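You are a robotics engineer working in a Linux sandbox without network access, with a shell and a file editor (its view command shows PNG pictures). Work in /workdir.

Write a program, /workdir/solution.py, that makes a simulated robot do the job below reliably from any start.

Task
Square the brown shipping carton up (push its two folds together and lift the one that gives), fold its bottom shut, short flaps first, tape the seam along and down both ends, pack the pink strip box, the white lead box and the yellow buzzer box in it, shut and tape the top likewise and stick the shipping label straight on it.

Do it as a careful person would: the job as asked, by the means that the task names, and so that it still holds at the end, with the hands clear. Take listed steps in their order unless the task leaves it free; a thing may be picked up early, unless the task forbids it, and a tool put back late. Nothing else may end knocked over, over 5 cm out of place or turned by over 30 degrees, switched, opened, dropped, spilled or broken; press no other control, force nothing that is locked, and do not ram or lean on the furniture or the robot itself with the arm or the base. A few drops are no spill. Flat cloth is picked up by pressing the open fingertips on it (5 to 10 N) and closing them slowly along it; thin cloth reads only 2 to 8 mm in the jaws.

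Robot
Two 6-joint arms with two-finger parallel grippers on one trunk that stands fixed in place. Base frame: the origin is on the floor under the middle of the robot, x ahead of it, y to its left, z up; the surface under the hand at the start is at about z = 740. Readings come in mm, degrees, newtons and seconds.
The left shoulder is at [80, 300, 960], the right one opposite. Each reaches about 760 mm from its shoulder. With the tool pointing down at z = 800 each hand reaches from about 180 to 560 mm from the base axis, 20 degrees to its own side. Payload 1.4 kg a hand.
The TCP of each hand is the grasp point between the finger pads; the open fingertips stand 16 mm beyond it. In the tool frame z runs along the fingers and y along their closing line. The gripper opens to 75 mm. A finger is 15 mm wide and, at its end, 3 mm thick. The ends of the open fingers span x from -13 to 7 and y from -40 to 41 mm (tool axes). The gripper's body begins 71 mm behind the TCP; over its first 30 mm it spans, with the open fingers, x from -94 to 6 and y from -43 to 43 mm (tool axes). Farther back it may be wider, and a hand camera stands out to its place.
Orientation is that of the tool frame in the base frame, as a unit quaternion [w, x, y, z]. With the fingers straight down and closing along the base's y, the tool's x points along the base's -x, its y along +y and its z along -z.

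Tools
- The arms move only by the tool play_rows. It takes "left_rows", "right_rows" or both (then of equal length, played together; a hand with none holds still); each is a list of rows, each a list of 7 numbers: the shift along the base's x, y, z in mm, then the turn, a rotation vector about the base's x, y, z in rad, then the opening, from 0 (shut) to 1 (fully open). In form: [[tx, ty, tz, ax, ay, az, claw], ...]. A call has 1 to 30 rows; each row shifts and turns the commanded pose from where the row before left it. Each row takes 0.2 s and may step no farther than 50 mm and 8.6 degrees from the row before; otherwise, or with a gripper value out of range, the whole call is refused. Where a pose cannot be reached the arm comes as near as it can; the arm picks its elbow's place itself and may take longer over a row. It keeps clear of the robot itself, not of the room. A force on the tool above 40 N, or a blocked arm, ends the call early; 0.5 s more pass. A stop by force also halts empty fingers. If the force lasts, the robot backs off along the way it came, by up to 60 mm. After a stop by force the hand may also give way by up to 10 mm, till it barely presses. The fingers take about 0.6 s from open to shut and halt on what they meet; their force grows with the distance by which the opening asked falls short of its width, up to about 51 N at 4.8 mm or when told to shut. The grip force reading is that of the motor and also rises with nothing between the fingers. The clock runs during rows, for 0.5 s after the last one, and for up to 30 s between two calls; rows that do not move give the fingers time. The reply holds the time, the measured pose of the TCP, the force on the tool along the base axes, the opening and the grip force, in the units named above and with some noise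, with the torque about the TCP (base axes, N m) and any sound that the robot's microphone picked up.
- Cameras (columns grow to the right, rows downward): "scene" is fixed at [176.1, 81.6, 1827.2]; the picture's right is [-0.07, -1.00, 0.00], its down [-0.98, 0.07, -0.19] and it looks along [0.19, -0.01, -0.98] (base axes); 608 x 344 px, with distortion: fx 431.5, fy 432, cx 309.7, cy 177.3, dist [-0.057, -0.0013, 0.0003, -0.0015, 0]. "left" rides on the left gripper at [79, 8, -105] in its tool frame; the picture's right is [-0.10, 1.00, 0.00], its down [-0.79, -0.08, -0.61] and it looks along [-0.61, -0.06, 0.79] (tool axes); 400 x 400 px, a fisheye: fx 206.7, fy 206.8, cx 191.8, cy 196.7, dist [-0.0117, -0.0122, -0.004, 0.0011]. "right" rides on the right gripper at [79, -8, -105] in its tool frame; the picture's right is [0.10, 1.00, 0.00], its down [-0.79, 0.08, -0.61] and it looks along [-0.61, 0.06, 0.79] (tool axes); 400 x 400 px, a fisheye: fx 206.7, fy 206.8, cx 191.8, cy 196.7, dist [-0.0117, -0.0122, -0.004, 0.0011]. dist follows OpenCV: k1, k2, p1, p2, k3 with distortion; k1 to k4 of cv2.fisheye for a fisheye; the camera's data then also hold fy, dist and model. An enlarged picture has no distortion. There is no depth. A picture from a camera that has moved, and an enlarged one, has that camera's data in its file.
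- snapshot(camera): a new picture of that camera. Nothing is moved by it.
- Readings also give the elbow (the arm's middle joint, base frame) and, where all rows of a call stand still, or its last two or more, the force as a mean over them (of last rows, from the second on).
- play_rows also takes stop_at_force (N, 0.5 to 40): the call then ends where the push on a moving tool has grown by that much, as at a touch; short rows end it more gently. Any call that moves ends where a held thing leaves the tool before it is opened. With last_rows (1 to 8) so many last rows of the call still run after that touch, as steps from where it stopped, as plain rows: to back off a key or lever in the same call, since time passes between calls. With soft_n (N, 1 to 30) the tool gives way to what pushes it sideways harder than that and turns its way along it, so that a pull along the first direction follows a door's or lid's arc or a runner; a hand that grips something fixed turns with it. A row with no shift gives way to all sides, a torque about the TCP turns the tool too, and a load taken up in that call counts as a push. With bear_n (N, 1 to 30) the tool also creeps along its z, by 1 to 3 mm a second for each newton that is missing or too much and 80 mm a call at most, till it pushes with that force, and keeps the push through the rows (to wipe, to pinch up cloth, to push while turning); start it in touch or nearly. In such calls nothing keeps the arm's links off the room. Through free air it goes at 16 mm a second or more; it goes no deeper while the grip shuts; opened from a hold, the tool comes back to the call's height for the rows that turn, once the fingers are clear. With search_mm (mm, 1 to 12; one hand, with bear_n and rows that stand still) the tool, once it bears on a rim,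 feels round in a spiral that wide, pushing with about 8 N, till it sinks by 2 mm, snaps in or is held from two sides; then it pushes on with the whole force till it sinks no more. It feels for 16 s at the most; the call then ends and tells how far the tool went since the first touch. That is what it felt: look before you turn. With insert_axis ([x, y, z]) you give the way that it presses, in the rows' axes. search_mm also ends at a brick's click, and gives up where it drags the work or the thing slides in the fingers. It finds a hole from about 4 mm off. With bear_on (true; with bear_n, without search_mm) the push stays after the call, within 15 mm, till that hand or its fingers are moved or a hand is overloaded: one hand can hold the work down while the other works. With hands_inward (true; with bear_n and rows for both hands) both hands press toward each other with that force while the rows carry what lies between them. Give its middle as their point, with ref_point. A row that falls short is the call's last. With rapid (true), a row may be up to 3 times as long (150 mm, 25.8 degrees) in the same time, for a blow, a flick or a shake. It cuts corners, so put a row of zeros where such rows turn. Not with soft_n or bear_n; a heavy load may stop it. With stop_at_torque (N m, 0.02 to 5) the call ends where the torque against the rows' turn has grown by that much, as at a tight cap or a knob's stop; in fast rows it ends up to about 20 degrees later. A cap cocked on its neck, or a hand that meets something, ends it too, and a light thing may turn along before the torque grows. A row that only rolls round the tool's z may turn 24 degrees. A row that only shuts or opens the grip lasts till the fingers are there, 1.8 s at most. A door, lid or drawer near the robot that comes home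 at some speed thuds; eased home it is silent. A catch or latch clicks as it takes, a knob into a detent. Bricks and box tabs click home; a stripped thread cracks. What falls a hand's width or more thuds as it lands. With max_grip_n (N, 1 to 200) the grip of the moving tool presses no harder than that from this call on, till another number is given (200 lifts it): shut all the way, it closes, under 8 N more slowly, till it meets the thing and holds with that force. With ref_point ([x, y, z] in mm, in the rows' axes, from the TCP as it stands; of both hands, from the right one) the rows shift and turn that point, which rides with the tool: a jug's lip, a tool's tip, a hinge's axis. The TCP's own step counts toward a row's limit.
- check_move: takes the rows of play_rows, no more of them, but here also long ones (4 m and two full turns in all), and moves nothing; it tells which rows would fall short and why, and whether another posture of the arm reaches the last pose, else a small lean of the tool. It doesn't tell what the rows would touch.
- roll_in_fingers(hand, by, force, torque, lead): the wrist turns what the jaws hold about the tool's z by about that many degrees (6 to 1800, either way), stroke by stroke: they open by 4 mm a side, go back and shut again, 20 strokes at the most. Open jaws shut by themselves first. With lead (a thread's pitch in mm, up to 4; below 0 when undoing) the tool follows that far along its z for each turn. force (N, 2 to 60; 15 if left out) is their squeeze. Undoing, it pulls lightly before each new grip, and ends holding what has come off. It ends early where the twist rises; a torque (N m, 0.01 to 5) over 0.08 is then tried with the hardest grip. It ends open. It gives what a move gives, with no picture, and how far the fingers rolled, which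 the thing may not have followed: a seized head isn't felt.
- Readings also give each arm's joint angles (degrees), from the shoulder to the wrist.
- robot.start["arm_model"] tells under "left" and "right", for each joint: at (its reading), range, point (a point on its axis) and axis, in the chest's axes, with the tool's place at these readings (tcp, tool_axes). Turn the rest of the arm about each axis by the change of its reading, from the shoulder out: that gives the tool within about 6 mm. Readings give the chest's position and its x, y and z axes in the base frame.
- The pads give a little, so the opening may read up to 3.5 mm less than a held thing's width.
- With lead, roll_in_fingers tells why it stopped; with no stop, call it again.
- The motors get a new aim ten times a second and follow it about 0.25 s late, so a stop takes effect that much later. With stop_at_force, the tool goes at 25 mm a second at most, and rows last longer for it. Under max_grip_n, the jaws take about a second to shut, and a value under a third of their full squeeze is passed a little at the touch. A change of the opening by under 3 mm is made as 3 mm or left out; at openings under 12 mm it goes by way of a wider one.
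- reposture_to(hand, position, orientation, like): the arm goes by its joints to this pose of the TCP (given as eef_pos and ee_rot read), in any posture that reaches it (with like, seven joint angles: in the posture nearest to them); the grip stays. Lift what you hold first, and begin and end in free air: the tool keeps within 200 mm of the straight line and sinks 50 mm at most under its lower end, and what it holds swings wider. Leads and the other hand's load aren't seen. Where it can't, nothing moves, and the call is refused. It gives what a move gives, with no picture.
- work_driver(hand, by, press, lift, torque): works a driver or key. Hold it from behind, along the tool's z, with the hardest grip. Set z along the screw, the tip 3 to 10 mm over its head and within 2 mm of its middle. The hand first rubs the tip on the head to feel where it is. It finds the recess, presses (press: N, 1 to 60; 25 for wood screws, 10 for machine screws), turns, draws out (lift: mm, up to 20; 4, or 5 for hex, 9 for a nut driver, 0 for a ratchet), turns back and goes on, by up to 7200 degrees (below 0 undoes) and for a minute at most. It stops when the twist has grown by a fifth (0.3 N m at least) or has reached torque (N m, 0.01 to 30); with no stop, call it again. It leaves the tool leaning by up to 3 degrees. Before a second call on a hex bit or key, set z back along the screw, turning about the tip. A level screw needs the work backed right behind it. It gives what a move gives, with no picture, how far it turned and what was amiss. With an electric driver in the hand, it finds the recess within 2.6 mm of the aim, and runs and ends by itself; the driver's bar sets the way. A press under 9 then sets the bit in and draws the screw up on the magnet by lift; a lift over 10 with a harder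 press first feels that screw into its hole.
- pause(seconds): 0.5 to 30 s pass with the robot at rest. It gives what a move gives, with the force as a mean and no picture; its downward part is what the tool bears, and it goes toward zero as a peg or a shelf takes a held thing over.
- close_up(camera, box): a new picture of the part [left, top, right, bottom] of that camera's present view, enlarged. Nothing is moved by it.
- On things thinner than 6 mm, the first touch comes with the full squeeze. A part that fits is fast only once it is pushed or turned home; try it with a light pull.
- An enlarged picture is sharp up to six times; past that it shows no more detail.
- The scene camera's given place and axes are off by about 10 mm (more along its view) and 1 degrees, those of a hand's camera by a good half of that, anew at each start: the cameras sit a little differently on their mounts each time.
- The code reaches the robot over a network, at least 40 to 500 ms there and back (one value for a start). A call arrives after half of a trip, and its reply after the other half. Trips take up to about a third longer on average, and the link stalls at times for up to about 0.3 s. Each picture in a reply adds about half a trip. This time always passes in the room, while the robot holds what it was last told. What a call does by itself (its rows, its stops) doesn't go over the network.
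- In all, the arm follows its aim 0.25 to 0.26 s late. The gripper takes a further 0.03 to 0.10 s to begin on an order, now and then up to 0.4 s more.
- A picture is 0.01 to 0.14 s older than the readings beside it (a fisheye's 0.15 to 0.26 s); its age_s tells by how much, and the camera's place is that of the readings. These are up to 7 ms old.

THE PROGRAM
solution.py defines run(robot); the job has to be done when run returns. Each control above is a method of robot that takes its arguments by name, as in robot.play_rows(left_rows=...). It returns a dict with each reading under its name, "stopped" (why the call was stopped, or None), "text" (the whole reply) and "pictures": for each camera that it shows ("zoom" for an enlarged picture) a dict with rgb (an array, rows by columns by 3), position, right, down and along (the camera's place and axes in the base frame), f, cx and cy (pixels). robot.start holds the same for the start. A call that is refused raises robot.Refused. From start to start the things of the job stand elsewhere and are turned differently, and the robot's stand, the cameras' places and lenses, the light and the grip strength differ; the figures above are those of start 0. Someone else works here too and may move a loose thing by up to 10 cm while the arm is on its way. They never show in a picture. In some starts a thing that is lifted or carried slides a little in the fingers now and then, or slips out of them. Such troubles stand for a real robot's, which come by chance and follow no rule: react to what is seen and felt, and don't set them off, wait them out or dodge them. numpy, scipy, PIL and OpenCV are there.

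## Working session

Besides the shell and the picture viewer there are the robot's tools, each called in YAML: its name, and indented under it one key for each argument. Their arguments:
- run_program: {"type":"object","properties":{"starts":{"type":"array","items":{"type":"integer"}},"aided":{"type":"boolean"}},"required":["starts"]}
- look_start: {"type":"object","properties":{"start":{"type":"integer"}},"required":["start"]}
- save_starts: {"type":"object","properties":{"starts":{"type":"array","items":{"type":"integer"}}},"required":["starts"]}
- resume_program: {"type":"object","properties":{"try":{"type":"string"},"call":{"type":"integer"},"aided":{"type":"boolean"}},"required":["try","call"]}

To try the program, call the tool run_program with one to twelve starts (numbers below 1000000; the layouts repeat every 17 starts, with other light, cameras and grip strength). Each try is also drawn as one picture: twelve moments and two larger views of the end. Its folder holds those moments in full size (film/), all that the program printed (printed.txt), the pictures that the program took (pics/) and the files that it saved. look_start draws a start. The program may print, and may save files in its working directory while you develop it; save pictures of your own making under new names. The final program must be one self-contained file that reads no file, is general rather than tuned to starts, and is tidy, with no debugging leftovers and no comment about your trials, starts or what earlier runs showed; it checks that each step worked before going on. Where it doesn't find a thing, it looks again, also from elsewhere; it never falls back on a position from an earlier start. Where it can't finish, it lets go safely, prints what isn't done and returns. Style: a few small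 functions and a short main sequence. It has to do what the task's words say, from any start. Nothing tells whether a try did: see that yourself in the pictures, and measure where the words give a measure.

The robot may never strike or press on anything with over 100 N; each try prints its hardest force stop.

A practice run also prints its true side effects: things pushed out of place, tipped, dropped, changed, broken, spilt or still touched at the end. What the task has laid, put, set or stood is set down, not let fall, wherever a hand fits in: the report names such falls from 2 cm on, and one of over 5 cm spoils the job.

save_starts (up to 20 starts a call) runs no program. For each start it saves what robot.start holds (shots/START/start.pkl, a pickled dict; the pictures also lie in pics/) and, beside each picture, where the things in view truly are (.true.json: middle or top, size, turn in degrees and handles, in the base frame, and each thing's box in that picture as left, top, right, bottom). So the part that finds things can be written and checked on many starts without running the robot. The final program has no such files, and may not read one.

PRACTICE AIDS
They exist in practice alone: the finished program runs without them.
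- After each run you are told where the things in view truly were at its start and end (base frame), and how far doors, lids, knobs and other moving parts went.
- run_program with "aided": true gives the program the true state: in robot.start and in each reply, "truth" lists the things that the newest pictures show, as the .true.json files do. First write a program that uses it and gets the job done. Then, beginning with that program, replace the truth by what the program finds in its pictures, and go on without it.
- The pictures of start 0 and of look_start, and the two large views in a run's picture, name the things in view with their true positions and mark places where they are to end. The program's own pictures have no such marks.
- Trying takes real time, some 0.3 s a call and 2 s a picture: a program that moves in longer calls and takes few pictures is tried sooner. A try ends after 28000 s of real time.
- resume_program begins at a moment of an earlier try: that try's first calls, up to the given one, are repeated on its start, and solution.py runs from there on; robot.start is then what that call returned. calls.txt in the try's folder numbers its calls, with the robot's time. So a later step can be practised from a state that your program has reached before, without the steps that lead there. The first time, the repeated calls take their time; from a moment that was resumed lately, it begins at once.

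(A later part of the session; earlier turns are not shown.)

```bash
cd /workdir; cat fin/handle.py fin/dev.py
```

```text
from world import *

GUN_BALLS = vec((-135, -17, 0, 22), (-95, -17, 0, 22), (-50, -17, 0, 25), (36, 8, 0, 58), (100, -30, 0, 30), (138, -48, 0, 28))
BOX_PLACES = {'white': ((-50, 14), 34, 10), 'yellow': ((58, 14), -26, -18), 'pink': ((0, -12), 0, -2)}
Handling = namedtuple('Handling', 'hand width claw squeeze hover height load')
HANDLING = {'gun': Handling('right', 22, 0.75, 200, 80, 30, (GUN_BALLS, 4.7, (20, -5, 0), ROLLER)),
            **{name: Handling('left', size[1] - 1, 1, 25, 60, 52, ([(x * (size[0] / 2 - 25), 0, 0, 30) for x in (-1, 0, 1)], 1.5)) for name, size in BOXES.items()}}


def grip_ease(rig, name, T, grip, *ignored):
    """How easily the hand takes a thing at T with this grip."""
    how = HANDLING[name]
    return ease(rig, how.hand, [shifted(T @ grip, z * Z) for z in (0, how.hover)], solid(rig, name, *ignored), 75 * how.claw)


def pick(rig, name, grip):
    """Lift a thing off the table; tells whether the hand has it."""
    how = HANDLING[name]
    arm, T = rig.arms[how.hand], reach_thing(rig, how.hand, name, shifted(grip, how.hover * Z), how.claw)
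    if T is None:
        return False
    for height in (30, 0):
        rig.move({how.hand: shifted(T @ grip, height * Z)}, speed=60)
        rig.settle(how.hand)
    if arrived(rig, how.hand):
        rig.grip({how.hand: 0}, max_grip_n=how.squeeze)
    status(rig, 'grip', [how.hand])  #D
    if abs(arm.width - how.width) > 5:
        rig.grip({how.hand: how.claw}, max_grip_n=200)
        lift(rig, how.hand, by=how.hover * Z)
        return False
    arm.carry(name, grip, *how.load)
    arm.least_width = how.width - 12
    del rig.blocks[name]
    lift(rig, how.hand, by=how.height * Z)
    return True


def release(rig, name):
    """Take the weight off the hand and open it just enough."""
    how = HANDLING[name]
    arm = rig.arms[how.hand]
    arm.carry(None)
    rig.move({how.hand: shifted(arm.at(), Z)})
    rig.grip({how.hand: how.claw if name == 'gun' else (how.width + 14) / 75}, max_grip_n=200)


def put(rig, name, T):
    """Set a held thing down on the table."""
    how = HANDLING[name]
    goal = T @ rig.arms[how.hand].hold
    rig.travel(how.hand, shifted(goal, how.height * Z), speed=120)
    rig.move({how.hand: shifted(goal, 15 * Z)}, speed=70)
    rig.settle(how.hand)
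    rig.move({how.hand: shifted(goal, -4 * Z)}, speed=30)
    release(rig, name)
    remember(rig, name, T)
    lift(rig, how.hand, by=how.hover * Z)
    locate(rig, name)


def let_go(rig):
    """Put back what the hands carry, open them and draw them back."""
    for hand, arm in rig.arms.items():
        if arm.load in HANDLING and arm.width < arm.least_width:
            T = arm.at() @ inv(arm.hold)
            remember(rig, arm.load, pose((*T[:2, 3], rig.things[arm.load][2, 3]), turn(Z, azimuth_of(T[:3, 0]))))
            arm.carry(None)
        arm.least_width, arm.trim = 0.0, np.zeros(6)
    for hand, arm in sorted(rig.arms.items(), key=lambda item: item[1].load is not None):
        with suppress(Failed):
            rig.move({hand: arm.at()}, push={hand: NONE})
            if arm.load is None:
                rig.grip({hand: max(arm.claw, 0.25)}, max_grip_n=200)
            lift(rig, hand, by=40 * Z - 50 * arm.aim[:3, 2])
        with suppress(Failed):
            if arm.load in HANDLING:
                put(rig, arm.load, rig.things[arm.load])
            if arm.load is None:
                arm.carry(None)
                go_to_posture(rig, hand)


def packing_grip(rig, name, B):
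    """The grip on a box at B with which it goes into the carton, and how easily the hand takes it."""
    grips = [pose(R=turn(Z, a)) @ box_grip(BOXES[name], *BOX_PLACES[name][1:]) for a in (0, 180)]
    return max(((grip, grip_ease(rig, name, B, grip)) for grip in grips), key=lambda g: g[1])


def out_of_the_way(name, B):
    corners = apply(B, CUBE * BOXES[name] / 2)
    return corners[:, 1].min() > 280 or corners[:, 0].min() > 570 and corners[:, 1].min() > 100


def parking(rig, name, tried):
    """A grip on a box, not yet tried, and a free place on the left, out of the carton's way, from which the box can be packed."""
    size, B = BOXES[name], rig.things[name]
    others = [rig.blocks[other] for other in (*BOXES, 'carton') if other != name and other in rig.blocks]

    def grip_for(flip, off, tilt, side):
        grip = box_grip(size, off, tilt)
        return pose(R=turn(Z, flip)) @ about(grip[:3, 3], X, side) @ grip

    def place(spot):
        return pose((*spot[:2], TABLE + size[2] / 2), turn(Z, spot[2]))

    def spot_worth(spot):
        P = place(spot)
        rim = apply(P, block(size))
        if not out_of_the_way(name, P) or rim[:, 0].min() < rig.edge + 10 or clearance(np.c_[rim, np.full(len(rim), 22)], others) < 0:
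            return -99
        return min(packing_grip(rig, name, P)[1], grip_ease(rig, name, P, grip))
    grips = [g for g in itertools.product((0, 180), (0, -20, 20), range(-60, 41, 10), (0, -12, 12)) if g[2] + abs(g[3]) < 45 and (name, g[0], g[2]) not in tried]
    way, value = choose(grips, lambda g: 0.04 * abs(g[1]) + 0.06 * abs(g[2]) + 0.3 * abs(g[3]), lambda g: grip_ease(rig, name, B, grip_for(*g)))
    log('parking', name, way, '%.0f' % value)  #D
    if value > 0:
        grip = grip_for(*way)
        spots = itertools.product(range(240, 641, 20), range(310, 511, 15), range(0, 360, 20))
        spot, room = choose(spots, lambda s: 0.01 * np.hypot(s[0] - B[0, 3], s[1] - 400) + 0.5 * abs(np.sin(np.radians(s[2]))), spot_worth)
        log('     to', spot, '%.0f' % room)  #D
        if room > 0:
            tried.add((name, way[0], way[2]))
            return grip, place(spot)


def drag_box(rig, name):
    """Press on a box that the jaws cannot get round and draw it toward the open table."""
    size, B = BOXES[name], rig.things[name]
    by = 75 * unit(vec(430, 300, B[2, 3]) - B[:3, 3])

    def press(way):
        return aimed(apply(B, (size / 2 - (14, 12, 0)) * (*way[:2], 1)), *way[2:])
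    ways = itertools.product((0, -1, 1), (0, -1, 1), range(0, 360, 45), (10, 30, 50), (0, -60, 60))
    way, value = choose(ways, lambda w: abs(w[0]) + abs(w[1]) + 0.05 * w[3], lambda w: ease(rig, 'left', [shifted(press(w), b) for b in (45 * Z, 8 * Z, by + 8 * Z)], solid(rig, name), 0))
    log('drag', name, way, '%.0f' % value)  #D
    check(value > -4, 'the %s box is out of reach' % name)
    rig.travel('left', shifted(press(way), 45 * Z), 0)
    rig.move({'left': shifted(press(way), 10 * Z)})
    rig.settle('left')
    rig.move({'left': press(way)}, push={'left': -4 * Z}, speed=15)
    rig.firm({'left': [shifted(press(way), s * by) for s in (0.3, 0.6, 1)]}, {'left': 2 * unit(by) - 4 * Z}, {'left': Z}, speed=50)
    lift(rig, 'left', by=70 * Z)
    remember(rig, name, shifted(B, by))
    for other in BOXES.keys() & rig.things.keys():
        locate(rig, other)


def clear_site(rig):
    """Move the boxes that lie on another one, are in the carton's way, or cannot be packed from where they are."""
    tried = set()
    for _ in range(12):
        boxes = {name: B for name, B in rig.things.items() if name in BOXES}
        awkward = [name for name, B in boxes.items() if B[2, 3] > TABLE + 40]
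        awkward = awkward or [name for name, B in boxes.items() if not out_of_the_way(name, B) or packing_grip(rig, name, B)[1] < 3]
        if not awkward:
            return
        plans = ((name, parking(rig, name, tried)) for name in sorted(awkward, key=lambda name: -rig.things[name][1, 3]))
        name, plan = next(((name, plan) for name, plan in plans if plan), (awkward[0], None))
        if plan is None:
            drag_box(rig, name)
        elif pick(rig, name, plan[0]):
            put(rig, name, plan[1])
    raise Failed('the boxes could not be moved aside')


def gun_bulk(G):
    return np.c_[apply(G, GUN_BALLS[:, :3]), GUN_BALLS[:, 3]]


def turning_grip(rig, *places):
    """The grip by which the gun is best moved between these places."""
    grips = {tilt: tool((-58, -17, -6), slanted(0, tilt), x=-X, point=NONE) for tilt in range(-5, 51, 5)}
    tilt, value = choose(grips, lambda tilt: 0.1 * abs(tilt - 25), lambda tilt: min(grip_ease(rig, 'gun', G, grips[tilt], 'carton') for G in places))
    log('turning grip', tilt, '%.0f' % value)  #D
    return grips[tilt]


def shift_gun(rig, goal, grip):
    """Set the gun, which lies on its side, down elsewhere."""
    if pick(rig, 'gun', grip):
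        G = rig.things['gun']
        rig.gun_home = G if rig.gun_home is None else rig.gun_home
        rig.move({'right': [shifted(blend(G, goal, s) @ grip, 30 * Z) for s in (0.25, 0.5, 0.75, 1)]})
        put(rig, 'gun', goal)


def gun_stand(rig, turning):
    """A place near the gun from which the hand can take it the way that taping needs; None if its present place will do."""
    home, blocks = rig.things['gun'], solid(rig, 'gun', 'carton')

    def worth(change, grips=(turning, GRIP_TO_TAPE)):
        G = slid(home, change)
        parts = gun_bulk(G)
        fits = min(-315 - (parts[:, 1] + parts[:, 3]).max(), parts[3, 0] - rig.edge - 70, parts[2, 0] - rig.edge, parts[:, 1].min() - rig.wall + 1270) + 10
        fits = min(fits, clearance(parts, blocks[1:]) - 5, *(clearance(gun_bulk(blend(home, G, s)), blocks[1:]) - min(5, clearance(gun_bulk(home), blocks[1:])) + 10 for s in (0.2, 0.4, 0.7)))
        return fits if fits < 0 else min(fits, *(grip_ease(rig, 'gun', G, grip, 'carton') for grip in grips))
    here = worth((0, 0, 0), [GRIP_TO_TAPE])
    if here < 3:
        change, value = choose(itertools.product(range(-220, 81, 20), range(-140, 161, 20), range(-20, 91, 10)), lambda c: 0.02 * np.linalg.norm(c), worth)
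        log('gun stand', change, '%.0f -> %.0f' % (here, value))  #D
        return slid(home, change) if value > here + 8 else None


def take_gun(rig):
    """Pick the gun up the way that taping needs, after turning it on the table if need be."""
    for _ in range(7):
        turning = turning_grip(rig, rig.things['gun'])
        stand = gun_stand(rig, turning)
        if stand is not None:
            shift_gun(rig, stand, turning)
        elif pick(rig, 'gun', GRIP_TO_TAPE):
            rig.gun_home = rig.things['gun'] if rig.gun_home is None else rig.gun_home
            return
    raise Failed('the tape gun could not be picked up')


def see_gun_in_hand(rig):
    """Measure how the gun sits in the fingers."""
    arm, view = rig.arms['right'], rig.look('right')
    view.arms['right'].carry(None)
    grip = inv(held_gun(view, arm.at() @ inv(GRIP_TO_TAPE))) @ arm.at()
    log('    gun sits', apply(GRIP_TO_TAPE @ inv(grip), ROLLER) - ROLLER, gap(grip, GRIP_TO_TAPE))  #D
    check((gap(grip, GRIP_TO_TAPE) < vec(20, 11)).all(), 'the tape gun has slid in the fingers')
    arm.carry('gun', grip, *HANDLING['gun'].load)


def put_gun_back(rig):
    for _ in range(5):
        if rig.gun_home is None or (gap(rig.things['gun'], rig.gun_home) < vec(20, 10)).all():
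            del rig.things['gun']
            return
        shift_gun(rig, rig.gun_home, turning_grip(rig, rig.gun_home, rig.things['gun']))
    raise Failed('the tape gun is not back in its place')
import pickle, os, time, traceback, sys
np.set_printoptions(precision=1,suppress=True,linewidth=200)
_logf=open('log.txt','w'); _trf=open('trace.txt','w'); DEV={'n':0,'G':np.eye(4),'look':0,'step':''}
def log(*a): print(*a,file=_logf,flush=True)
def status(rig,tag='',hands=SIDE):
    for h in hands:
        a=rig.arms[h]; T=a.at()
        log('  ',tag,'t%.0f'%rig.reply['time'],h[0],'at',T[:3,3],'err',T[:3,3]-a.aim[:3,3],'%.1fdeg'%gap(T,a.aim)[1],'F',a.force,'w',a.width)
class Counted:
    def __init__(s,robot): s.__dict__.update(_r=robot,start=robot.start,Refused=robot.Refused)
    def __getattr__(s,k):
        f=getattr(s._r,k)
        def g(**a):
            if k=='play_rows' and FILM and not a.pop('whole',0):
                n=len(a.get('left_rows') or a['right_rows'])
                for i in range(0,n,FILM):
                    r=g(whole=1,**{q:x[i:i+FILM] if q.endswith('rows') else x for q,x in a.items()}); spy(RIG[0],r)
                    if r['stopped']: break
                return r
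            DEV['n']+=1; r=f(**a)
            if k in('play_rows','pause') and RIG:
                w=sys._getframe(1); st=[]
                while w: st.append('%s:%d'%(w.f_code.co_name,w.f_lineno)); w=w.f_back
                print(DEV['n'],'t%.1f'%r['time'],len(a.get('left_rows') or a.get('right_rows') or []),'<'.join(x.split(':')[0] for x in st[1:4]),*['| %s q %s trail %s F %s w %.1f g %.0f'%(h[0],read_joints(r,h),joints_for(h,RIG[0].arms[h].sent)[0]-read_joints(r,h),np.r_[r[h+'_wrist_force'],100*np.array(r[h+'_torque'])],r[h+'_grip_width'],r[h+'_grasp_force']) for h in SIDE if h+'_rows' in a],r['stopped'] or '',file=_trf,flush=True)
            for l in r['text'].split('\n'):
                if 'hear' in l and 'rip' not in l: log('     HEARD',l[:100])
            return r
        return g
RIG=[]
def spy(rig,r=None,tag=''):
    rig.moved=False
    for a in rig.arms.values(): a.read(r or rig.reply)
    V=close_up(rig,vec(380,0,840),260)+[rig.look(h) for h in SIDE if h[0] in SPY]; T=truths(V); c=rig.carton and true_carton(T,rig.carton,DEV['G']); keep('spy',V)
    P=[apply(inv(under(c) if abs(c.S[2,1])>0.7 else c.S),apply(a.at(),a.point)).round() if c else a.at()[:3,3].round() for a in rig.arms.values()]
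    log('     spy',tag,DEV['look'],c and show(c),'L',P[0],rig.arms['left'].force.round(),'R',P[1],rig.arms['right'].force.round())
def truths(views): return {t['name'].replace('brown shipping carton','c').strip():t for v in views for t in v.truth or []}
def true_things(T):
    o={k.split()[0]:pose(t['centre'],turn(Z,t['yaw'])) for k,t in T.items() if 'box' in k}
    if 'c inside' in T: t=T['c inside']; R=turn(Z,t['yaw']); o['flat']=pose(vec(*t['top'][:2],745)+44.5*R[:,1]+77*R[:,0],R)
    if 'red tape gun' in T: t=T['red tape gun']; o['gun']=pose(t['centre'],turn(Z,t['yaw']))
    if 'shipping label' in T: t=T['shipping label']; o['label']=pose(t['centre'],turn(Z,t['yaw']+90))
    return o
def yaw_of(T): return np.degrees(np.arctan2(T[1,0],T[0,0]))
def miss(k,F,T):
    p=180 if k in BOXES else 360
    return '%s %s'%(k,None) if F is None else '%s %s %.0f'%(k,F[:2,3].round(),yaw_of(F))+('' if T is None else ' err %s %.1f'%(F[:2,3]-(DEV['G']@T)[:2,3],(yaw_of(F)-yaw_of(DEV['G']@T)+p/2)%p-p/2))
def keep(name,views,**extra):
    os.makedirs('looks',exist_ok=True); DEV['look']+=1
    V=[{**{k:x for k,x in v.__dict__.items() if k not in('colours','free')},'arms':{h:a.__dict__ for h,a in v.arms.items()}} for v in views]
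    pickle.dump(dict(extra,views=V,G=DEV['G'],step=DEV['step'],n=DEV['n']),open('looks/%03d_%s.pkl'%(DEV['look'],name),'wb'))
def align(rig,views,F):
    keep('survey',views); T=true_things(truths(views)); ks=[k for k in F if F[k] is not None and k in T and gap(F[k],T[k])[0]<60]
    if len(ks)>2:
        A=np.array([F[k][:3,3] for k in ks]); B=np.array([T[k][:3,3] for k in ks]); a,b=A.mean(0),B.mean(0)
        R=turn(Z,np.degrees(np.arctan2(np.cross(B-b,A-a)[:,2].sum(),((A-a)*(B-b))[:,:2].sum()))); DEV['G']=pose((a-R@b)*(1,1,0),R)
    log('edge %.0f wall %.0f'%(rig.edge,rig.wall),'|'.join(miss(k,F[k],T.get(k)) for k in F))
def noted(rig,name,views,F):
    log('   #%d'%(DEV['look']+1),'t%.0f'%rig.reply['time'],miss(name,F,true_things(truths(views)).get(name)),[v.camera[0] for v in views]); keep(name,views,found=F,near=rig.things.get(name),thing=name)
def cparts(th):
    c,s=np.cos(np.radians(th)),np.sin(np.radians(th)); P={}
    for n,p,h in (('front',(-75*c,-75*s-2),50.5),('back',(75*c,75*s+2),50.5),('left',(-110-2*s,2*c),46.5),('right',(110+2*s,-2*c),46.5)):
        P['c %s wall'%n if n!='front' else 'c']=('centre',vec(p[0],0,p[1]))
        P['c %s bottom flap'%n]=('pivot',vec(p[0],-h,p[1])); P['c %s top flap'%n]=('pivot',vec(p[0],h,p[1]))
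    return P
def true_carton(T,guess,G):
    top=guess.angles['other']>45; last=DEV.setdefault('angles',{})
    last.update({k:t['now'] for k,t in T.items() if 'now' in t})
    th=next((T[k]['now'] if k!='c back wall' else 180-T[k]['now'] for k in ('c left wall','c right wall','c back wall') if k in T),last.get('th',2)); last['th']=th
    P=cparts(th); ks=[k for k in P if k in T]
    if len(ks)<3: return None
    A=[P[k][1] for k in ks]; B=[vec(*T[k][P[k][0]]) for k in ks]; a,b=np.mean(A,0),np.mean(B,0)
    A=[p-a for p in A]; B=[p-b for p in B]
    for k in ks:
        if 'flap' in k and k.split()[1] in('front','back'):
            A.append(X*60*(1 if k in('c back bottom flap','c front top flap') else -1)); B.append(60*vec(*T[k]['axis']))
    R=Rotation.align_vectors(np.array(B),np.array(A))[0].as_matrix(); K=G@pose(b-R@a,R)
    sx=1 if K[:3,0]@guess.S[:3,0]>0 else -1; z=Y*(1 if top else -1); y=np.cross(z,X*sx)
    S=K@pose(z*50.5,np.column_stack([X*sx,y,z])); e='top' if top else 'bottom'
    names=dict(far='back' if y[2]>0 else 'front',near='front' if y[2]>0 else 'back',right='right' if sx>0 else 'left',left='left' if sx>0 else 'right')
    c=Carton(S,walls=180-th if top else th,other=guess.angles['other'],**{k:last.get('c %s %s flap'%(n,e),0) for k,n in names.items()})
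    c.legs=[last.get('c %s %s flap'%(n,'bottom' if top else 'top'),0) for n in names.values()]; return c
def show(c): return '%s yaw %.1f tip %.0f '%(c.S[:3,3],yaw_of(c.S)+90,np.degrees(np.arccos(min(1,max(abs(c.S[2,2]),abs(c.S[2,1]))))))+' '.join('%s=%.0f'%(k[0],a) for k,a in c.angles.items() if k!='other')
def tracked(rig,views,guess,loose,c,fit):
    T=truths(views); true=true_carton(T,c,DEV['G']); tag='   #%d t%.0f %s'%(DEV['look']+1,rig.reply['time'],''.join(v.camera[0] for v in views))
    keep('carton',views,guess=(guess.S,guess.angles),loose=loose,true=true and (true.S,true.angles,true.legs),blocks=dict(rig.blocks),found=(c.S,c.angles))
    log(tag,show(c),'fit %.2f'%fit,'| off' if true else '',*([c.S[:2,3]-true.S[:2,3],'%.1f'%(yaw_of(c.S)-yaw_of(true.S)),' '.join('%s%+.0f'%(k[0],a-true.angles[k]) for k,a in c.angles.items() if abs(a-true.angles[k])>4),'tip %s'%show(true).split('tip ')[1].split()[0]] if true else []))
def peek(rig,*cams):
    r=[rig.look(c) for c in cams]; return r,truths(r)
def gunlog(rig,S,tag):
    R=rig.arms['right']; s=''
    if tag in('ready','first half','down'):
        V,T=peek(rig,'right','scene'); keep('gun_held',V,grip=R.hold,S=S); g=T.get('red tape gun')
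        if g: s='grip off %s'%apply(inv(R.at()@inv(R.hold)),apply(DEV['G'],g['centre']))
    log('    ',tag,'roller',apply(inv(S),apply(R.at(),R.point)),'F',S[:3,:3].T@R.force,'w',R.width,s)
def boxlog(rig):
    V,T=peek(rig,'left'); keep('packed',V,S=rig.carton.S)
    log('     boxes',*['%s %s %.0f tilt %s'%(k[:5],apply(inv(rig.carton.S)@DEV['G'],t['centre']).round(),t['yaw'],t.get('tilt')) for k,t in T.items() if 'box' in k])
def labellog(rig,tag):
    V,T=peek(rig,'right','scene'); keep('label_'+tag,V,S=rig.carton.S); t=T.get('shipping label'); R=rig.arms['right']
    log('     label',tag,t and (apply(inv(rig.carton.S)@DEV['G'],t['centre']).round(),'yaw',t['yaw']+yaw_of(DEV['G'])-yaw_of(rig.carton.S),'tilt',t.get('tilt')),'w',R.width)
def pack_state(rig):
    d={k:v for k,v in rig.__dict__.items() if k not in('robot','arms','scene','carton','reply','last_seen')}
    return dict(rig=d,arms={h:a.__dict__ for h,a in rig.arms.items()},scene=rig.scene and {k:v for k,v in rig.scene.__dict__.items() if k not in('arms','colours','free')},carton=rig.carton and (rig.carton.S,rig.carton.angles),dev=dict(DEV))
def run_dev(robot):
    rig=Rig(Counted(robot)); first=0; RIG.append(rig)
    if RESUME:
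        s=pickle.load(open('/workdir/runs/%s/ck%02d.pkl'%RESUME,'rb')); first=RESUME[1]; rig.__dict__.update(s['rig']); DEV.update(s['dev'])
        for h in SIDE: rig.arms[h].__dict__.update(s['arms'][h])
        rig.scene=View.__new__(View); rig.scene.__dict__.update(s['scene']); rig.last_seen=rig.carton=s['carton'] and Carton(s['carton'][0],**s['carton'][1])
    try:
        for k,(step,_) in enumerate(STEPS):
            if first<=k<=LAST:
                DEV['step']='%02d_%s'%(k,step.__name__); log('== %d %s call %d t%.0f'%(k,step.__name__,DEV['n'],rig.reply['time'])); pickle.dump(pack_state(rig),open('ck%02d.pkl'%k,'wb')); attempt(rig,step)
        log('DONE t%.0f'%rig.reply['time']); pickle.dump(pack_state(rig),open('ck%02d.pkl'%(min(LAST,len(STEPS))+1),'wb')); log('call',DEV['n'])
    except Failed as e: log('FAILED',e,'call',DEV['n'])
    except Exception: log('CRASH',traceback.format_exc()[-900:])
run=run_dev
```

```bash
cd /workdir; grep -n "rays\|on_level" fin/*.py | grep -v "^fin/cam.py\|^fin/x" ; grep -n "\.force" fin/*.py | grep -v "dev.py" | cut -c1-160; cat fin/fold.py
```

```text
fin/cal.py:66:def meet(origins, rays, group, weight):
fin/cal.py:67:    """The points where groups of rays meet, and each ray's miss in pixels and its length."""
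fin/cal.py:68:    across = (np.eye(3) - rays[:, :, None] * rays[:, None]) * weight[:, None, None]
fin/cal.py:72:    return points, 207 * (units(reach) - rays), np.linalg.norm(reach, axis=1)
fin/cal.py:81:    def rays(errors, *marks):
fin/cal.py:86:        (p, a), (q, b) = rays(errors, *pairs.T)
fin/cal.py:100:                points, miss, length = meet(*rays(errors, marks)[0], group, weight)
fin/cal.py:104:        errors = refine(lambda e: meet(*rays(e, marks)[0], group, weight)[1].ravel(), errors, LIKELY_ERROR, 0.6)
fin/cal.py:105:    points, miss, _ = meet(*rays(errors, marks)[0], group, weight)
fin/rig.py:57:        self.width, self.force = reply[self.hand + '_grip_width'], np.array(reply[self.hand + '_wrist_force'])
from handle import *

BOTTOM_UP, UPRIGHT = TABLE + 178, TABLE + 103


def lip_hover(S):
    return lip_tool(S, 8, -28) @ pose((16, 0, -12))


def squaring_poses(S):
    carton = Carton(S, walls=2)
    folds, square = fold_tools(under(carton), 0, 13, (10, 14)), carton.changed(walls=87).S @ pose(-50 * X)
    return {'left': [folds['left'], lip_hover(square), lip_hover(square @ pose(-18 * X)), lip_tool(square, 22)], 'right': [folds['right'], shifted(folds['right'], -18 * X)]}


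def pressing_tools(F, spots, up=0):
    """Both hands on their spots on the flat carton whose middle is F."""
    places = {hand: apply(F, spot + up * Z) for hand, spot in spots.items()}
    return {hand: natural(hand, p, np.interp(np.linalg.norm(p - arm_base(hand)), (480, 600), (5, 24))) for hand, p in places.items()}


def draw_flat(rig):
    """Press on the flat carton with both hands and draw it to where it can be squared up."""
    S, will_do = site(rig, flat_carton(seam_frame(400, -35, TABLE, 5)), squaring_poses, (0, -3, 7, -7, 14))
    goal = S @ inv(FLAT_OPENING)
    for _ in range(6):
        T, rise = flat_middle(rig.carton), 150 * np.sin(np.radians(rig.carton.angles['walls']))
        if will_do(T @ FLAT_OPENING):
            return
        far, angle = gap(T, goal)
        step = blend(T, goal, min(1, 45 / max(angle, 1)))
        across = turn(Z, azimuth_of(step[:3, :3] @ T[0, :3]) / -2) @ Y
        outward = np.clip(295 - T[0, 3] + 95 * abs(across[0]), 0, 60)
        spots = {hand: apply(inv(T), T[:3, 3] + SIDE[hand] * 95 * across + outward * X) + 4.5 * Z for hand in SIDE}
        reach(rig, lambda S: pressing_tools(flat_middle(rig.carton), spots, 50 + rise), 0, 'walls')
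        T = flat_middle(rig.carton)
        rig.move(pressing_tools(T, spots, 10))
        rig.settle(*SIDE)
        rig.move(pressing_tools(T, spots), push=dict.fromkeys(SIDE, -6 * Z), speed=15)
        note_carton(rig, flat_carton(step))
        for s in np.r_[np.linspace(0.15, 1, 3 + int(far / 50)), 1]:
            goals = pressing_tools(pose(blend(T, step, s)[:3, 3], blend(T, step, s * s)[:3, :3]), spots)
            ahead = {hand: (apply(P, TIP) - apply(rig.arms[hand].at(), TIP)) * (1, 1, 0) for hand, P in goals.items()}
            pushes = {hand: 3.5 * way / max(8, np.linalg.norm(way)) - 6 * Z for hand, way in ahead.items()}
            rig.firm({hand: [P] for hand, P in goals.items()}, pushes, dict.fromkeys(SIDE, Z), speed=60)
        status(rig, 'drawn')  #D
        rig.relax(*SIDE)
        rig.move({hand: arm.at() for hand, arm in rig.arms.items()}, push=dict.fromkeys(SIDE, NONE))
        lift(rig, *SIDE, by=(50 + rise) * Z)
        see_carton(rig, 'walls')
    check((gap(flat_middle(rig.carton), goal) < vec(30, 12)).all(), 'the flat carton could not be drawn into place')


def span(rig):
    return np.linalg.norm(np.subtract(*(apply(arm.at(), TIP) for arm in rig.arms.values())))


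def push_folds(rig, effort):
    """Stand a left finger behind one fold, push the other against it and lift that one as it gives."""
    left, right = rig.arms['left'], rig.arms['right']
    start = rig.carton.angles['walls'] * (rig.carton.angles['walls'] > 6)
    lean = choose(range(10, 26, 3), lambda a: 0.1 * a, lambda a: ease(rig, 'right', [fold_tools(under(rig.carton), 0, a, (0, out))['right'] for out in (14, -10)], solid(rig, 'carton'), 12), 14)[0]
    log('lean', lean)  #D
    reach(rig, lambda S: fold_tools(under(rig.carton), start, lean, (12, 14), 50), {'left': 0, 'right': 0.16}, 'walls')
    F, u = under(rig.carton), rig.carton.S[:3, 0]

    def push_to(angle, force):
        rig.move(fold_tools(F, angle, lean), push={'left': force * u - 5 * Z, 'right': -force * turn(F[:3, 1], -0.33 * angle) @ u}, speed=40)
    rig.move(fold_tools(F, start, lean, (7, 11), 14), speed=70)
    rig.settle(*SIDE)
    rig.move(fold_tools(F, start, lean, (6, 10), 1.5), push={'left': -4 * Z, 'right': -1.5 * Z * (start == 0)}, speed=10)
    F = shifted(F, u * (apply(inv(F) @ left.at(), TIP)[0] + 115))
    skim = np.clip((right.at() - right.aim)[2, 3] - 0.5, -1.5, 7) * Z
    status(rig, 'down %.1f' % skim[2], ['right'])  #D
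    rig.move({'right': shifted(right.aim, skim)}, push={'right': NONE}, speed=15)
    status(rig, 'skim', ['right'])  #D
    touch = fold_tools(F, start, lean, (0, -4))
    rig.move({**touch, 'right': shifted(touch['right'], skim + 1.5 * Z)}, push={'left': 3 * u - 5 * Z, 'right': -4 * u}, speed=12)
    status(rig, 'touch')  #D
    flat = span(rig)
    for angle, force in ((1, effort), (7, effort), (12, effort - 2), (18, 13), (25, 10), (45, 7), (70, 5), (86, 4)):
        if angle > start:
            push_to(angle, force)
            log('    span', angle, '%.0f' % (flat - span(rig)))  #D
        if angle == 45 and start == 0 and flat - span(rig) < 12:
            push_to(20, 3)
            push_to(4, 1)
            break
    status(rig, 'squared')  #D
    rig.move({'left': left.aim, 'right': shifted(right.aim, -3 * Z)}, push={'left': -2 * Z, 'right': -0.5 * u - 6 * Z})
    rig.move({'left': shifted(left.aim, -45 * u)}, push={'left': -Z}, speed=50)
    status(rig, 'left off')  #D
    lift(rig, 'left', by=-15 * u + 70 * Z)
    see_carton(rig, 'walls', walls=86 if angle > 45 else 2)


def square_up(rig):
    """Square the lying carton; the right hand ends holding its walls upright."""
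    for effort in (20, 24, 27, 27):
        draw_flat(rig)
        push_folds(rig, effort)
        if rig.carton.angles['walls'] > 70:
            return
        lift(rig, 'right', by=30 * rig.carton.S[:3, 0] + 50 * Z)
        see_carton(rig, 'walls')
    raise Failed('the carton did not square up')


def caught_flap(rig, hand):
    """Whether the shut jaws have the card between them; from then on its loss is noticed."""
    arm = rig.arms[hand]
    status(rig, 'flap', [hand])  #D
    arm.least_width = 1.0 * (arm.claw == 0 and 1.5 < arm.width < 6)
    return arm.least_width > 0


def stand_up(rig, goal, along, leaving={}):
    """Take the lying carton by a place along its upper flap and stand it on the goal, while the other hand may leave it."""
    left = rig.arms['left']
    reach(rig, lambda S: {'left': lip_hover(far_wall_frame(rig.carton) @ pose(along * X))}, 0.8, *(['walls'] if leaving else []))
    check(rig.carton.angles['walls'] > 60, 'the carton has fallen flat again')
    S = far_wall_frame(rig.carton) @ pose(along * X)
    pivot = apply(S, (0, -79, -103 if rig.carton.angles['other'] else -178))

    def tilted(angle, off):
        edge = apply(S, (0, 77, 77))
        return shifted(lip_tool(S, off), apply(about(pivot, S[:3, 0], -angle), edge) - edge)
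    rig.move({'left': [shifted(lip_tool(S, 10, 0), -12 * S[:3, 0]), lip_tool(S, 22)]}, speed=50)
    rig.settle('left')
    rig.move({'left': tilted(1, 11)}, {'left': 26 / 75}, speed=60)
    rig.move({'left': [tilted(8, 6), tilted(16, 2), tilted(24, 0)], **leaving}, {'left': 0}, dict.fromkeys(leaving, NONE), speed=160)
    check(caught_flap(rig, 'left'), 'the flap was not caught')
    note_carton(rig, by_far_wall(goal, **{**rig.carton.angles, **({'walls': 40} if leaving else {})}))
    if leaving:
        rig.move({'right': shifted(rig.arms['right'].aim, 90 * S[:3, 0] + 40 * S[:3, 2] - 20 * Z), 'left': shifted(left.aim, 25 * Z)})
    first, last = left.aim, hang_tool(goal @ pose(along * X))
    rig.move({'left': [shifted(blend(first, last, s), (46 * np.sin(np.pi * s) + 24 * s) * Z) for s in np.linspace(0, 1, 7)[1:]]})
    rig.settle('left')
    rig.grip({'left': 0}, max_grip_n=3)
    rig.move({'left': last}, speed=25)
    rig.settle('left', tries=2)
    rig.grip({'left': 0}, max_grip_n=200)
    status(rig, 'stood', ['left'])  #D


def standing_site(rig):
    def poses(S):
        return {'left': [hang_tool(S @ pose(-50 * X)), flap_tool(S, 69)], 'right': [end_tool(S, 'right', (70, 81, 97), 42)]}
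    return site(rig, Carton(seam_frame(385, -40, BOTTOM_UP)), poses)[0]


def erect(rig):
    """Square the flat carton and stand it on its top flaps."""
    if rig.carton.lies():
        clear_site(rig)
        square_up(rig)
        holding, u = rig.arms['right'].aim, rig.carton.S[:3, 0]
        stand_up(rig, standing_site(rig), -50, {'right': [shifted(holding, 30 * u + 40 * Z), shifted(holding, 70 * u + 50 * Z)]})
        see_carton(rig, 'walls')


def hand_over(rig):
    """The right hand takes the standing carton by its far flap, and the left one leaves it."""
    left, right = rig.arms['left'], rig.arms['right']
    reach(rig, lambda S: {'right': end_tool(far_wall_frame(rig.carton), 'right', (70, 81, 97), 42)}, 0.5, 'walls')
    S = far_wall_frame(rig.carton)
    rig.move({'right': end_tool(S, 'right', (40, 81, 46), 42)}, speed=60)
    rig.settle('right')
    rig.move({'right': end_tool(S, 'right', (40, 77, 46), 42)}, {'right': 0}, rest=3)
    check(caught_flap(rig, 'right'), 'the carton was not handed over')
    if left.least_width:
        rig.grip({'left': 40 / 75})
        rig.move({'left': [shifted(left.aim, S[:3, :3] @ by) for by in ((-35, 0, 40), (-80, -15, 55), (-130, -40, 55))], 'right': right.aim}, push={'left': NONE, 'right': -2 * Z})
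    see_carton(rig, 'walls')


def overbend(rig, angle):
    """Bend the corners of the held carton past square, so that they stay open."""
    S, walls = far_wall_frame(rig.carton), rig.carton.angles['walls']
    rig.travel('left', wall_tool(S, walls, 60, 40), 1)
    rig.move({'left': wall_tool(S, walls, 35), 'right': rig.arms['right'].aim}, push={'right': -2 * Z})
    rig.settle('left')
    rig.move({'left': [wall_tool(S, a) for a in np.linspace(walls, angle, 12)]}, push={'left': 3 * S[:3, 0]}, speed=60)
    rig.move({'left': end_tool(S, 'left', (185, -28, 10), 48)}, push={'left': NONE}, speed=70)
    note_carton(rig, by_far_wall(S, walls=88))
    rig.corners_bent = True


def carry_carton(rig, hand, goal, *loose):
    """Move the standing carton by the far flap, which is in this hand."""
    S = far_wall_frame(rig.carton)
    held = inv(S) @ rig.arms[hand].aim
    note_carton(rig, by_far_wall(goal, **rig.carton.angles))
    rig.firm({hand: [blend(S, goal, s) @ held for s in (0.3, 0.6, 1, 1)]}, speed=60)
    rig.relax(hand)
    return see_carton(rig, *loose)


def true_walls(rig):
    """Bend the held carton's walls on, or draw its far wall back, till they stand nearly square."""
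    for angle in (122, 128, 132, 134):
        if gap(far_wall_frame(rig.carton), standing_site(rig))[0] > 45:
            carry_carton(rig, 'right', standing_site(rig), 'walls')
        walls = rig.carton.angles['walls']
        if walls < 75 or not rig.corners_bent:
            overbend(rig, angle)
        elif walls > 93:
            square = rig.carton.changed(walls=86)
            by = (far_wall_frame(square) - far_wall_frame(rig.carton))[:3, 3]
            rig.move({'right': shifted(rig.arms['right'].aim, by)}, push={'right': NONE}, speed=30)
            rig.settle('right', tries=1)
            note_carton(rig, square)
        else:
            return
        see_carton(rig, 'walls')
    check(72 < rig.carton.angles['walls'] < 97, 'the carton does not stay square')


def fold_short_flaps(rig, hands, aside=0):
    """Each hand pushes the short flap at its end in and down into the opening; tells whether they stay there."""
    reach(rig, lambda S: {hand: shifted(short_tool(far_wall_frame(rig.carton), hand, 0, aside), 12 * Z) for hand in hands}, 0, 'walls', *hands)
    S = far_wall_frame(rig.carton)
    way = {hand: [short_tool(S, hand, k, aside) for k in range(7)] for hand in hands}
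    push = {hand: [S[:3, :3] @ turn(Y, SIDE[hand] * a) @ (SIDE[hand] * f, 0, 0) for f, a in ((4, 0), (5, 10), (4, 35), (3, 65), (3, 90), (3, 105))] for hand in hands}
    rig.move({hand: way[hand][0] for hand in hands})
    rig.settle(*hands)
    rig.move({hand: way[hand][1:4] for hand in hands}, push={hand: push[hand][:3] for hand in hands}, speed=22)
    short_by = max(-SIDE[hand] * apply(inv(S) @ rig.arms[hand].at(), TIP)[0] for hand in hands) - 70
    log('    short by %.0f' % short_by)  #D
    if short_by < 15:
        rig.move({hand: way[hand][4:] for hand in hands}, push={hand: push[hand][3:] for hand in hands}, speed=30)
        status(rig, 'short', hands)  #D
    away = ((75, 0, 25), (150, 10, 70)) if short_by < 15 else ((150, 30, 60),)
    rig.move({hand: [end_tool(S, hand, p, 42) for p in away] for hand in hands}, push=dict.fromkeys(hands, NONE), speed=70)
    if short_by < 15:
        note_carton(rig, Carton(S, **{**rig.carton.angles, 'walls': 90, **dict.fromkeys(hands, 62)}))
    see_carton(rig, 'walls', *hands)
    return min(rig.carton.angles[hand] for hand in hands) > 42


def take_far_flap(rig):
    """Take the far flap with the left hand, leaning it out a little unless it is folded already."""
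    for _ in range(3):
        if rig.arms['left'].least_width:
            return
        angle = rig.carton.angles['far'] if rig.carton.angles['far'] > 18 else -2
        S = reach(rig, lambda S: {'left': flap_tool(S, angle, 66, 140)}, 0.75, 'far')
        rig.move({'left': flap_tool(S, angle)}, speed=60)
        rig.settle('left')
        rig.grip({'left': 0})
        if not caught_flap(rig, 'left'):
            rig.move({'left': flap_tool(S, angle, 66, 140)}, {'left': 0.75})
    check(rig.arms['left'].least_width, 'the long flap was not caught')


def fold_held_flap(rig, hand):
    """Fold the short flap at a hand's end, pushing near the far corner so that the flap gives rather than the walls."""
    for aside in (18, 22, 22, 14):
        if hand == 'left':
            true_walls(rig)
        if fold_short_flaps(rig, [hand], aside):
            return
    raise Failed('a short flap did not fold')


def fold_bottom_short_flaps(rig):
    """One hand holds the carton by its far flap while the other folds the short flap at its end."""
    if rig.carton.angles['left'] < 42:
        hand_over(rig)
        fold_held_flap(rig, 'left')
    take_far_flap(rig)
    if rig.arms['right'].least_width:
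        rig.grip({'right': 0.8})
        rig.move({'right': [end_tool(rig.carton.S, 'right', p[:3], 42, p[3]) for p in ((70, 77, 80, 5), (120, 68, 92, 12), (160, 45, 85, 15))]}, push={'right': NONE})
    fold_held_flap(rig, 'right')


def fold_top_short_flaps(rig):
    check(any(fold_short_flaps(rig, SIDE) for _ in range(2)), 'a short flap did not fold')


def long_flap_poses(S):
    return {'left': [flap_tool(S, 0, 70, 155), flap_tool(S, 69), flap_tool(S, 66, 62, 150)],
            'right': [bridge_tool(S, (-62, -43, 2)), near_tool(S, -14, 60)]}


def press_short_flaps(rig, S, lean, force):
    """Press both short flaps level, while the far flap leans out so that it does not pinch them; tells whether they went down."""
    edge = turn(Y, min(rig.carton.angles['left'], 62)) @ (0, 0, 77)
    rig.move({'right': [bridge_tool(S, (x, -43, max(60, edge[2] + 16))) for x in (-25, edge[0] - 132)], 'left': flap_tool(S, lean)}, push={'right': NONE})
    rig.settle('right')
    rig.move({'right': bridge_tool(S, (-62, -43, 2))}, push={'right': -force * Z}, speed=40)
    status(rig, 'bridge', ['right'])  #D
    above = rig.arms['right'].at()[2, 3] - rig.arms['right'].aim[2, 3]
    if above < -17:
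        rig.move({'right': bridge_tool(S, (-22, -43, 12))}, push={'right': NONE})
    return -17 <= above < 11


def fold_far_flap(rig):
    """Fold the far flap, which is in the left hand, while the right one keeps the short flaps down."""
    S = rig.carton.S
    goal, will_do = site(rig, Carton(seam_frame(405, -55, S[2, 3]), **rig.carton.angles), long_flap_poses, (0, -5, -10))
    if not will_do(S):
        S = carry_carton(rig, 'left', goal)
    if rig.carton.angles['far'] < 30:
        S = reach(rig, lambda S: {'right': bridge_tool(S, (20, -34, 100))}, 0)
        check(any(press_short_flaps(rig, S, *way) for way in ((-4, 4), (-11, 7), (-16, 10))), 'the short flaps do not go down')
        rig.move({'left': [flap_tool(S, angle) for angle in (14, 27, 40)]}, push={'left': NONE}, spin=14)
        rig.move({'right': [bridge_tool(S, (-50, -44, 40)), bridge_tool(S, (20, -44, 100))]}, push={'right': NONE})
    rig.move({'left': [flap_tool(S, angle) for angle in (52, 62, 69)]}, spin=14)
    status(rig, 'far', ['left'])  #D
    note_carton(rig, rig.carton.changed(far=68, left=89, right=89))


def push_near_flap(rig):
    """Push the near flap round its crease, as hard as it needs, while the left hand holds against it."""
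    left, right = rig.arms['left'], rig.arms['right']
    S = reach(rig, lambda S: {'right': shifted(near_tool(S, -14, 60), 40 * Z)}, 1, 'far', 'near')
    check(rig.carton.angles['far'] > 45, 'the far long flap did not fold')
    rig.move({'right': near_tool(S, -14, 60)})
    rig.settle('right')
    rig.move({'right': near_tool(S, 0, 60)}, speed=40)
    held, angle, force = inv(left.at()) @ S, 0, 6
    left.point = apply(held, (-20, 25, 19))
    for _ in range(14):
        across, down = force * np.cos(np.radians(angle)), force * np.sin(np.radians(angle)) + 1.5
        rig.move({'right': near_tool(S, angle + 8, 60), 'left': left.aim}, push={'right': across * S[:3, 1] - down * Z, 'left': (2 - across) * S[:3, 1]}, speed=40)
        tip = apply(inv(left.at() @ held) @ right.at(), TIP) + 39 * Y
        reached = np.degrees(np.arctan2(tip[1] + 5, tip[2]))
        log('    near', '%.0f %.0f' % (reached, force), tip)  #D
        angle, force = max(angle, reached), np.clip(force + 0.25 * (angle + 7 - reached), 4, 12)
        if angle > 52:
            break
    rig.move({'left': left.aim, 'right': near_tool(S, 62, 52)}, push={'left': NONE, 'right': -8 * Z}, speed=40)
    left.point = TIP
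    check(angle > 33, 'the near long flap did not fold')
    return see_carton(rig, 'far', near=65)


def long_flaps_beyond(rig, angle):
    return min(rig.carton.angles['near'], rig.carton.angles['far']) > angle


def fold_long_flaps(rig):
    """Fold the far flap over the short ones, push the near one after it and crease both."""
    if not long_flaps_beyond(rig, 34):
        take_far_flap(rig)
        fold_far_flap(rig)
        S = push_near_flap(rig)
        rig.grip({'left': 16 / 75})
        rig.move({'left': [flap_tool(S, 68, 58, 112), flap_tool(S, 66, 62, 150)]}, speed=40)
        rig.move({'right': near_tool(S, 76, 48)}, push={'right': -14 * Z}, speed=30, rest=2)
        rig.move({'right': end_tool(S, 'right', (-10, 0, 3), 34)}, {'right': 40 / 75}, speed=30, rest=3)
        rig.move({'right': [end_tool(S, 'right', p, 34) for p in ((0, 0, 40), (40, 0, 85))]}, push={'right': NONE})
        see_carton(rig, 'far', 'near', near=46, far=46)
        check(all(34 < rig.carton.angles[flap] < 70 for flap in ('near', 'far')), 'the long flaps did not fold')


def slide_carton(rig, goal, will_do):
    """Take the standing carton between the open jaws by two opposite edges and slide it to the goal."""
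    def corners(S, out=0, up=0):
        return {hand: shifted(corner_tool(S, hand, out, shy), up * Z) for hand in SIDE}

    def squeeze(S):
        return {hand: SIDE[hand] * 6 * S[:3, :3] @ unit((114, -79, 0)) for hand in SIDE}
    for _ in range(4):
        if will_do(rig.carton.S):
            return
        shy = choose((0, 0.5, 1), lambda s: 6 * s, lambda s: ease(rig, 'right', [corner_tool(S, 'right', 42, s) for S in (rig.carton.S, goal)], FIXED, 56))[0]
        log('shy', shy)  #D
        S = reach(rig, lambda S: corners(S, 42, 15), 0.75)
        rig.move(corners(S, 16))
        rig.settle(*SIDE)
        rig.move(corners(S), push=squeeze(S), speed=30)
        way = [blend(S, goal, s) for s in np.linspace(0, 1, 7)[1:]]
        note_carton(rig, Carton(goal, **rig.carton.angles))
        rig.move({hand: [corners(G)[hand] for G in way] for hand in SIDE}, push={hand: [squeeze(G)[hand] for G in way] for hand in SIDE}, speed=60)
        rig.settle(*SIDE, within=3, tries=2)
        status(rig, 'slid')  #D
        rig.move({hand: [corners(goal, 16)[hand], corners(goal, 42, 15)[hand]] for hand in SIDE}, push=dict.fromkeys(SIDE, NONE), speed=60)
        see_carton(rig)
    check((gap(rig.carton.S, goal) < vec(35, 10)).all(), 'the carton could not be slid into place')
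```

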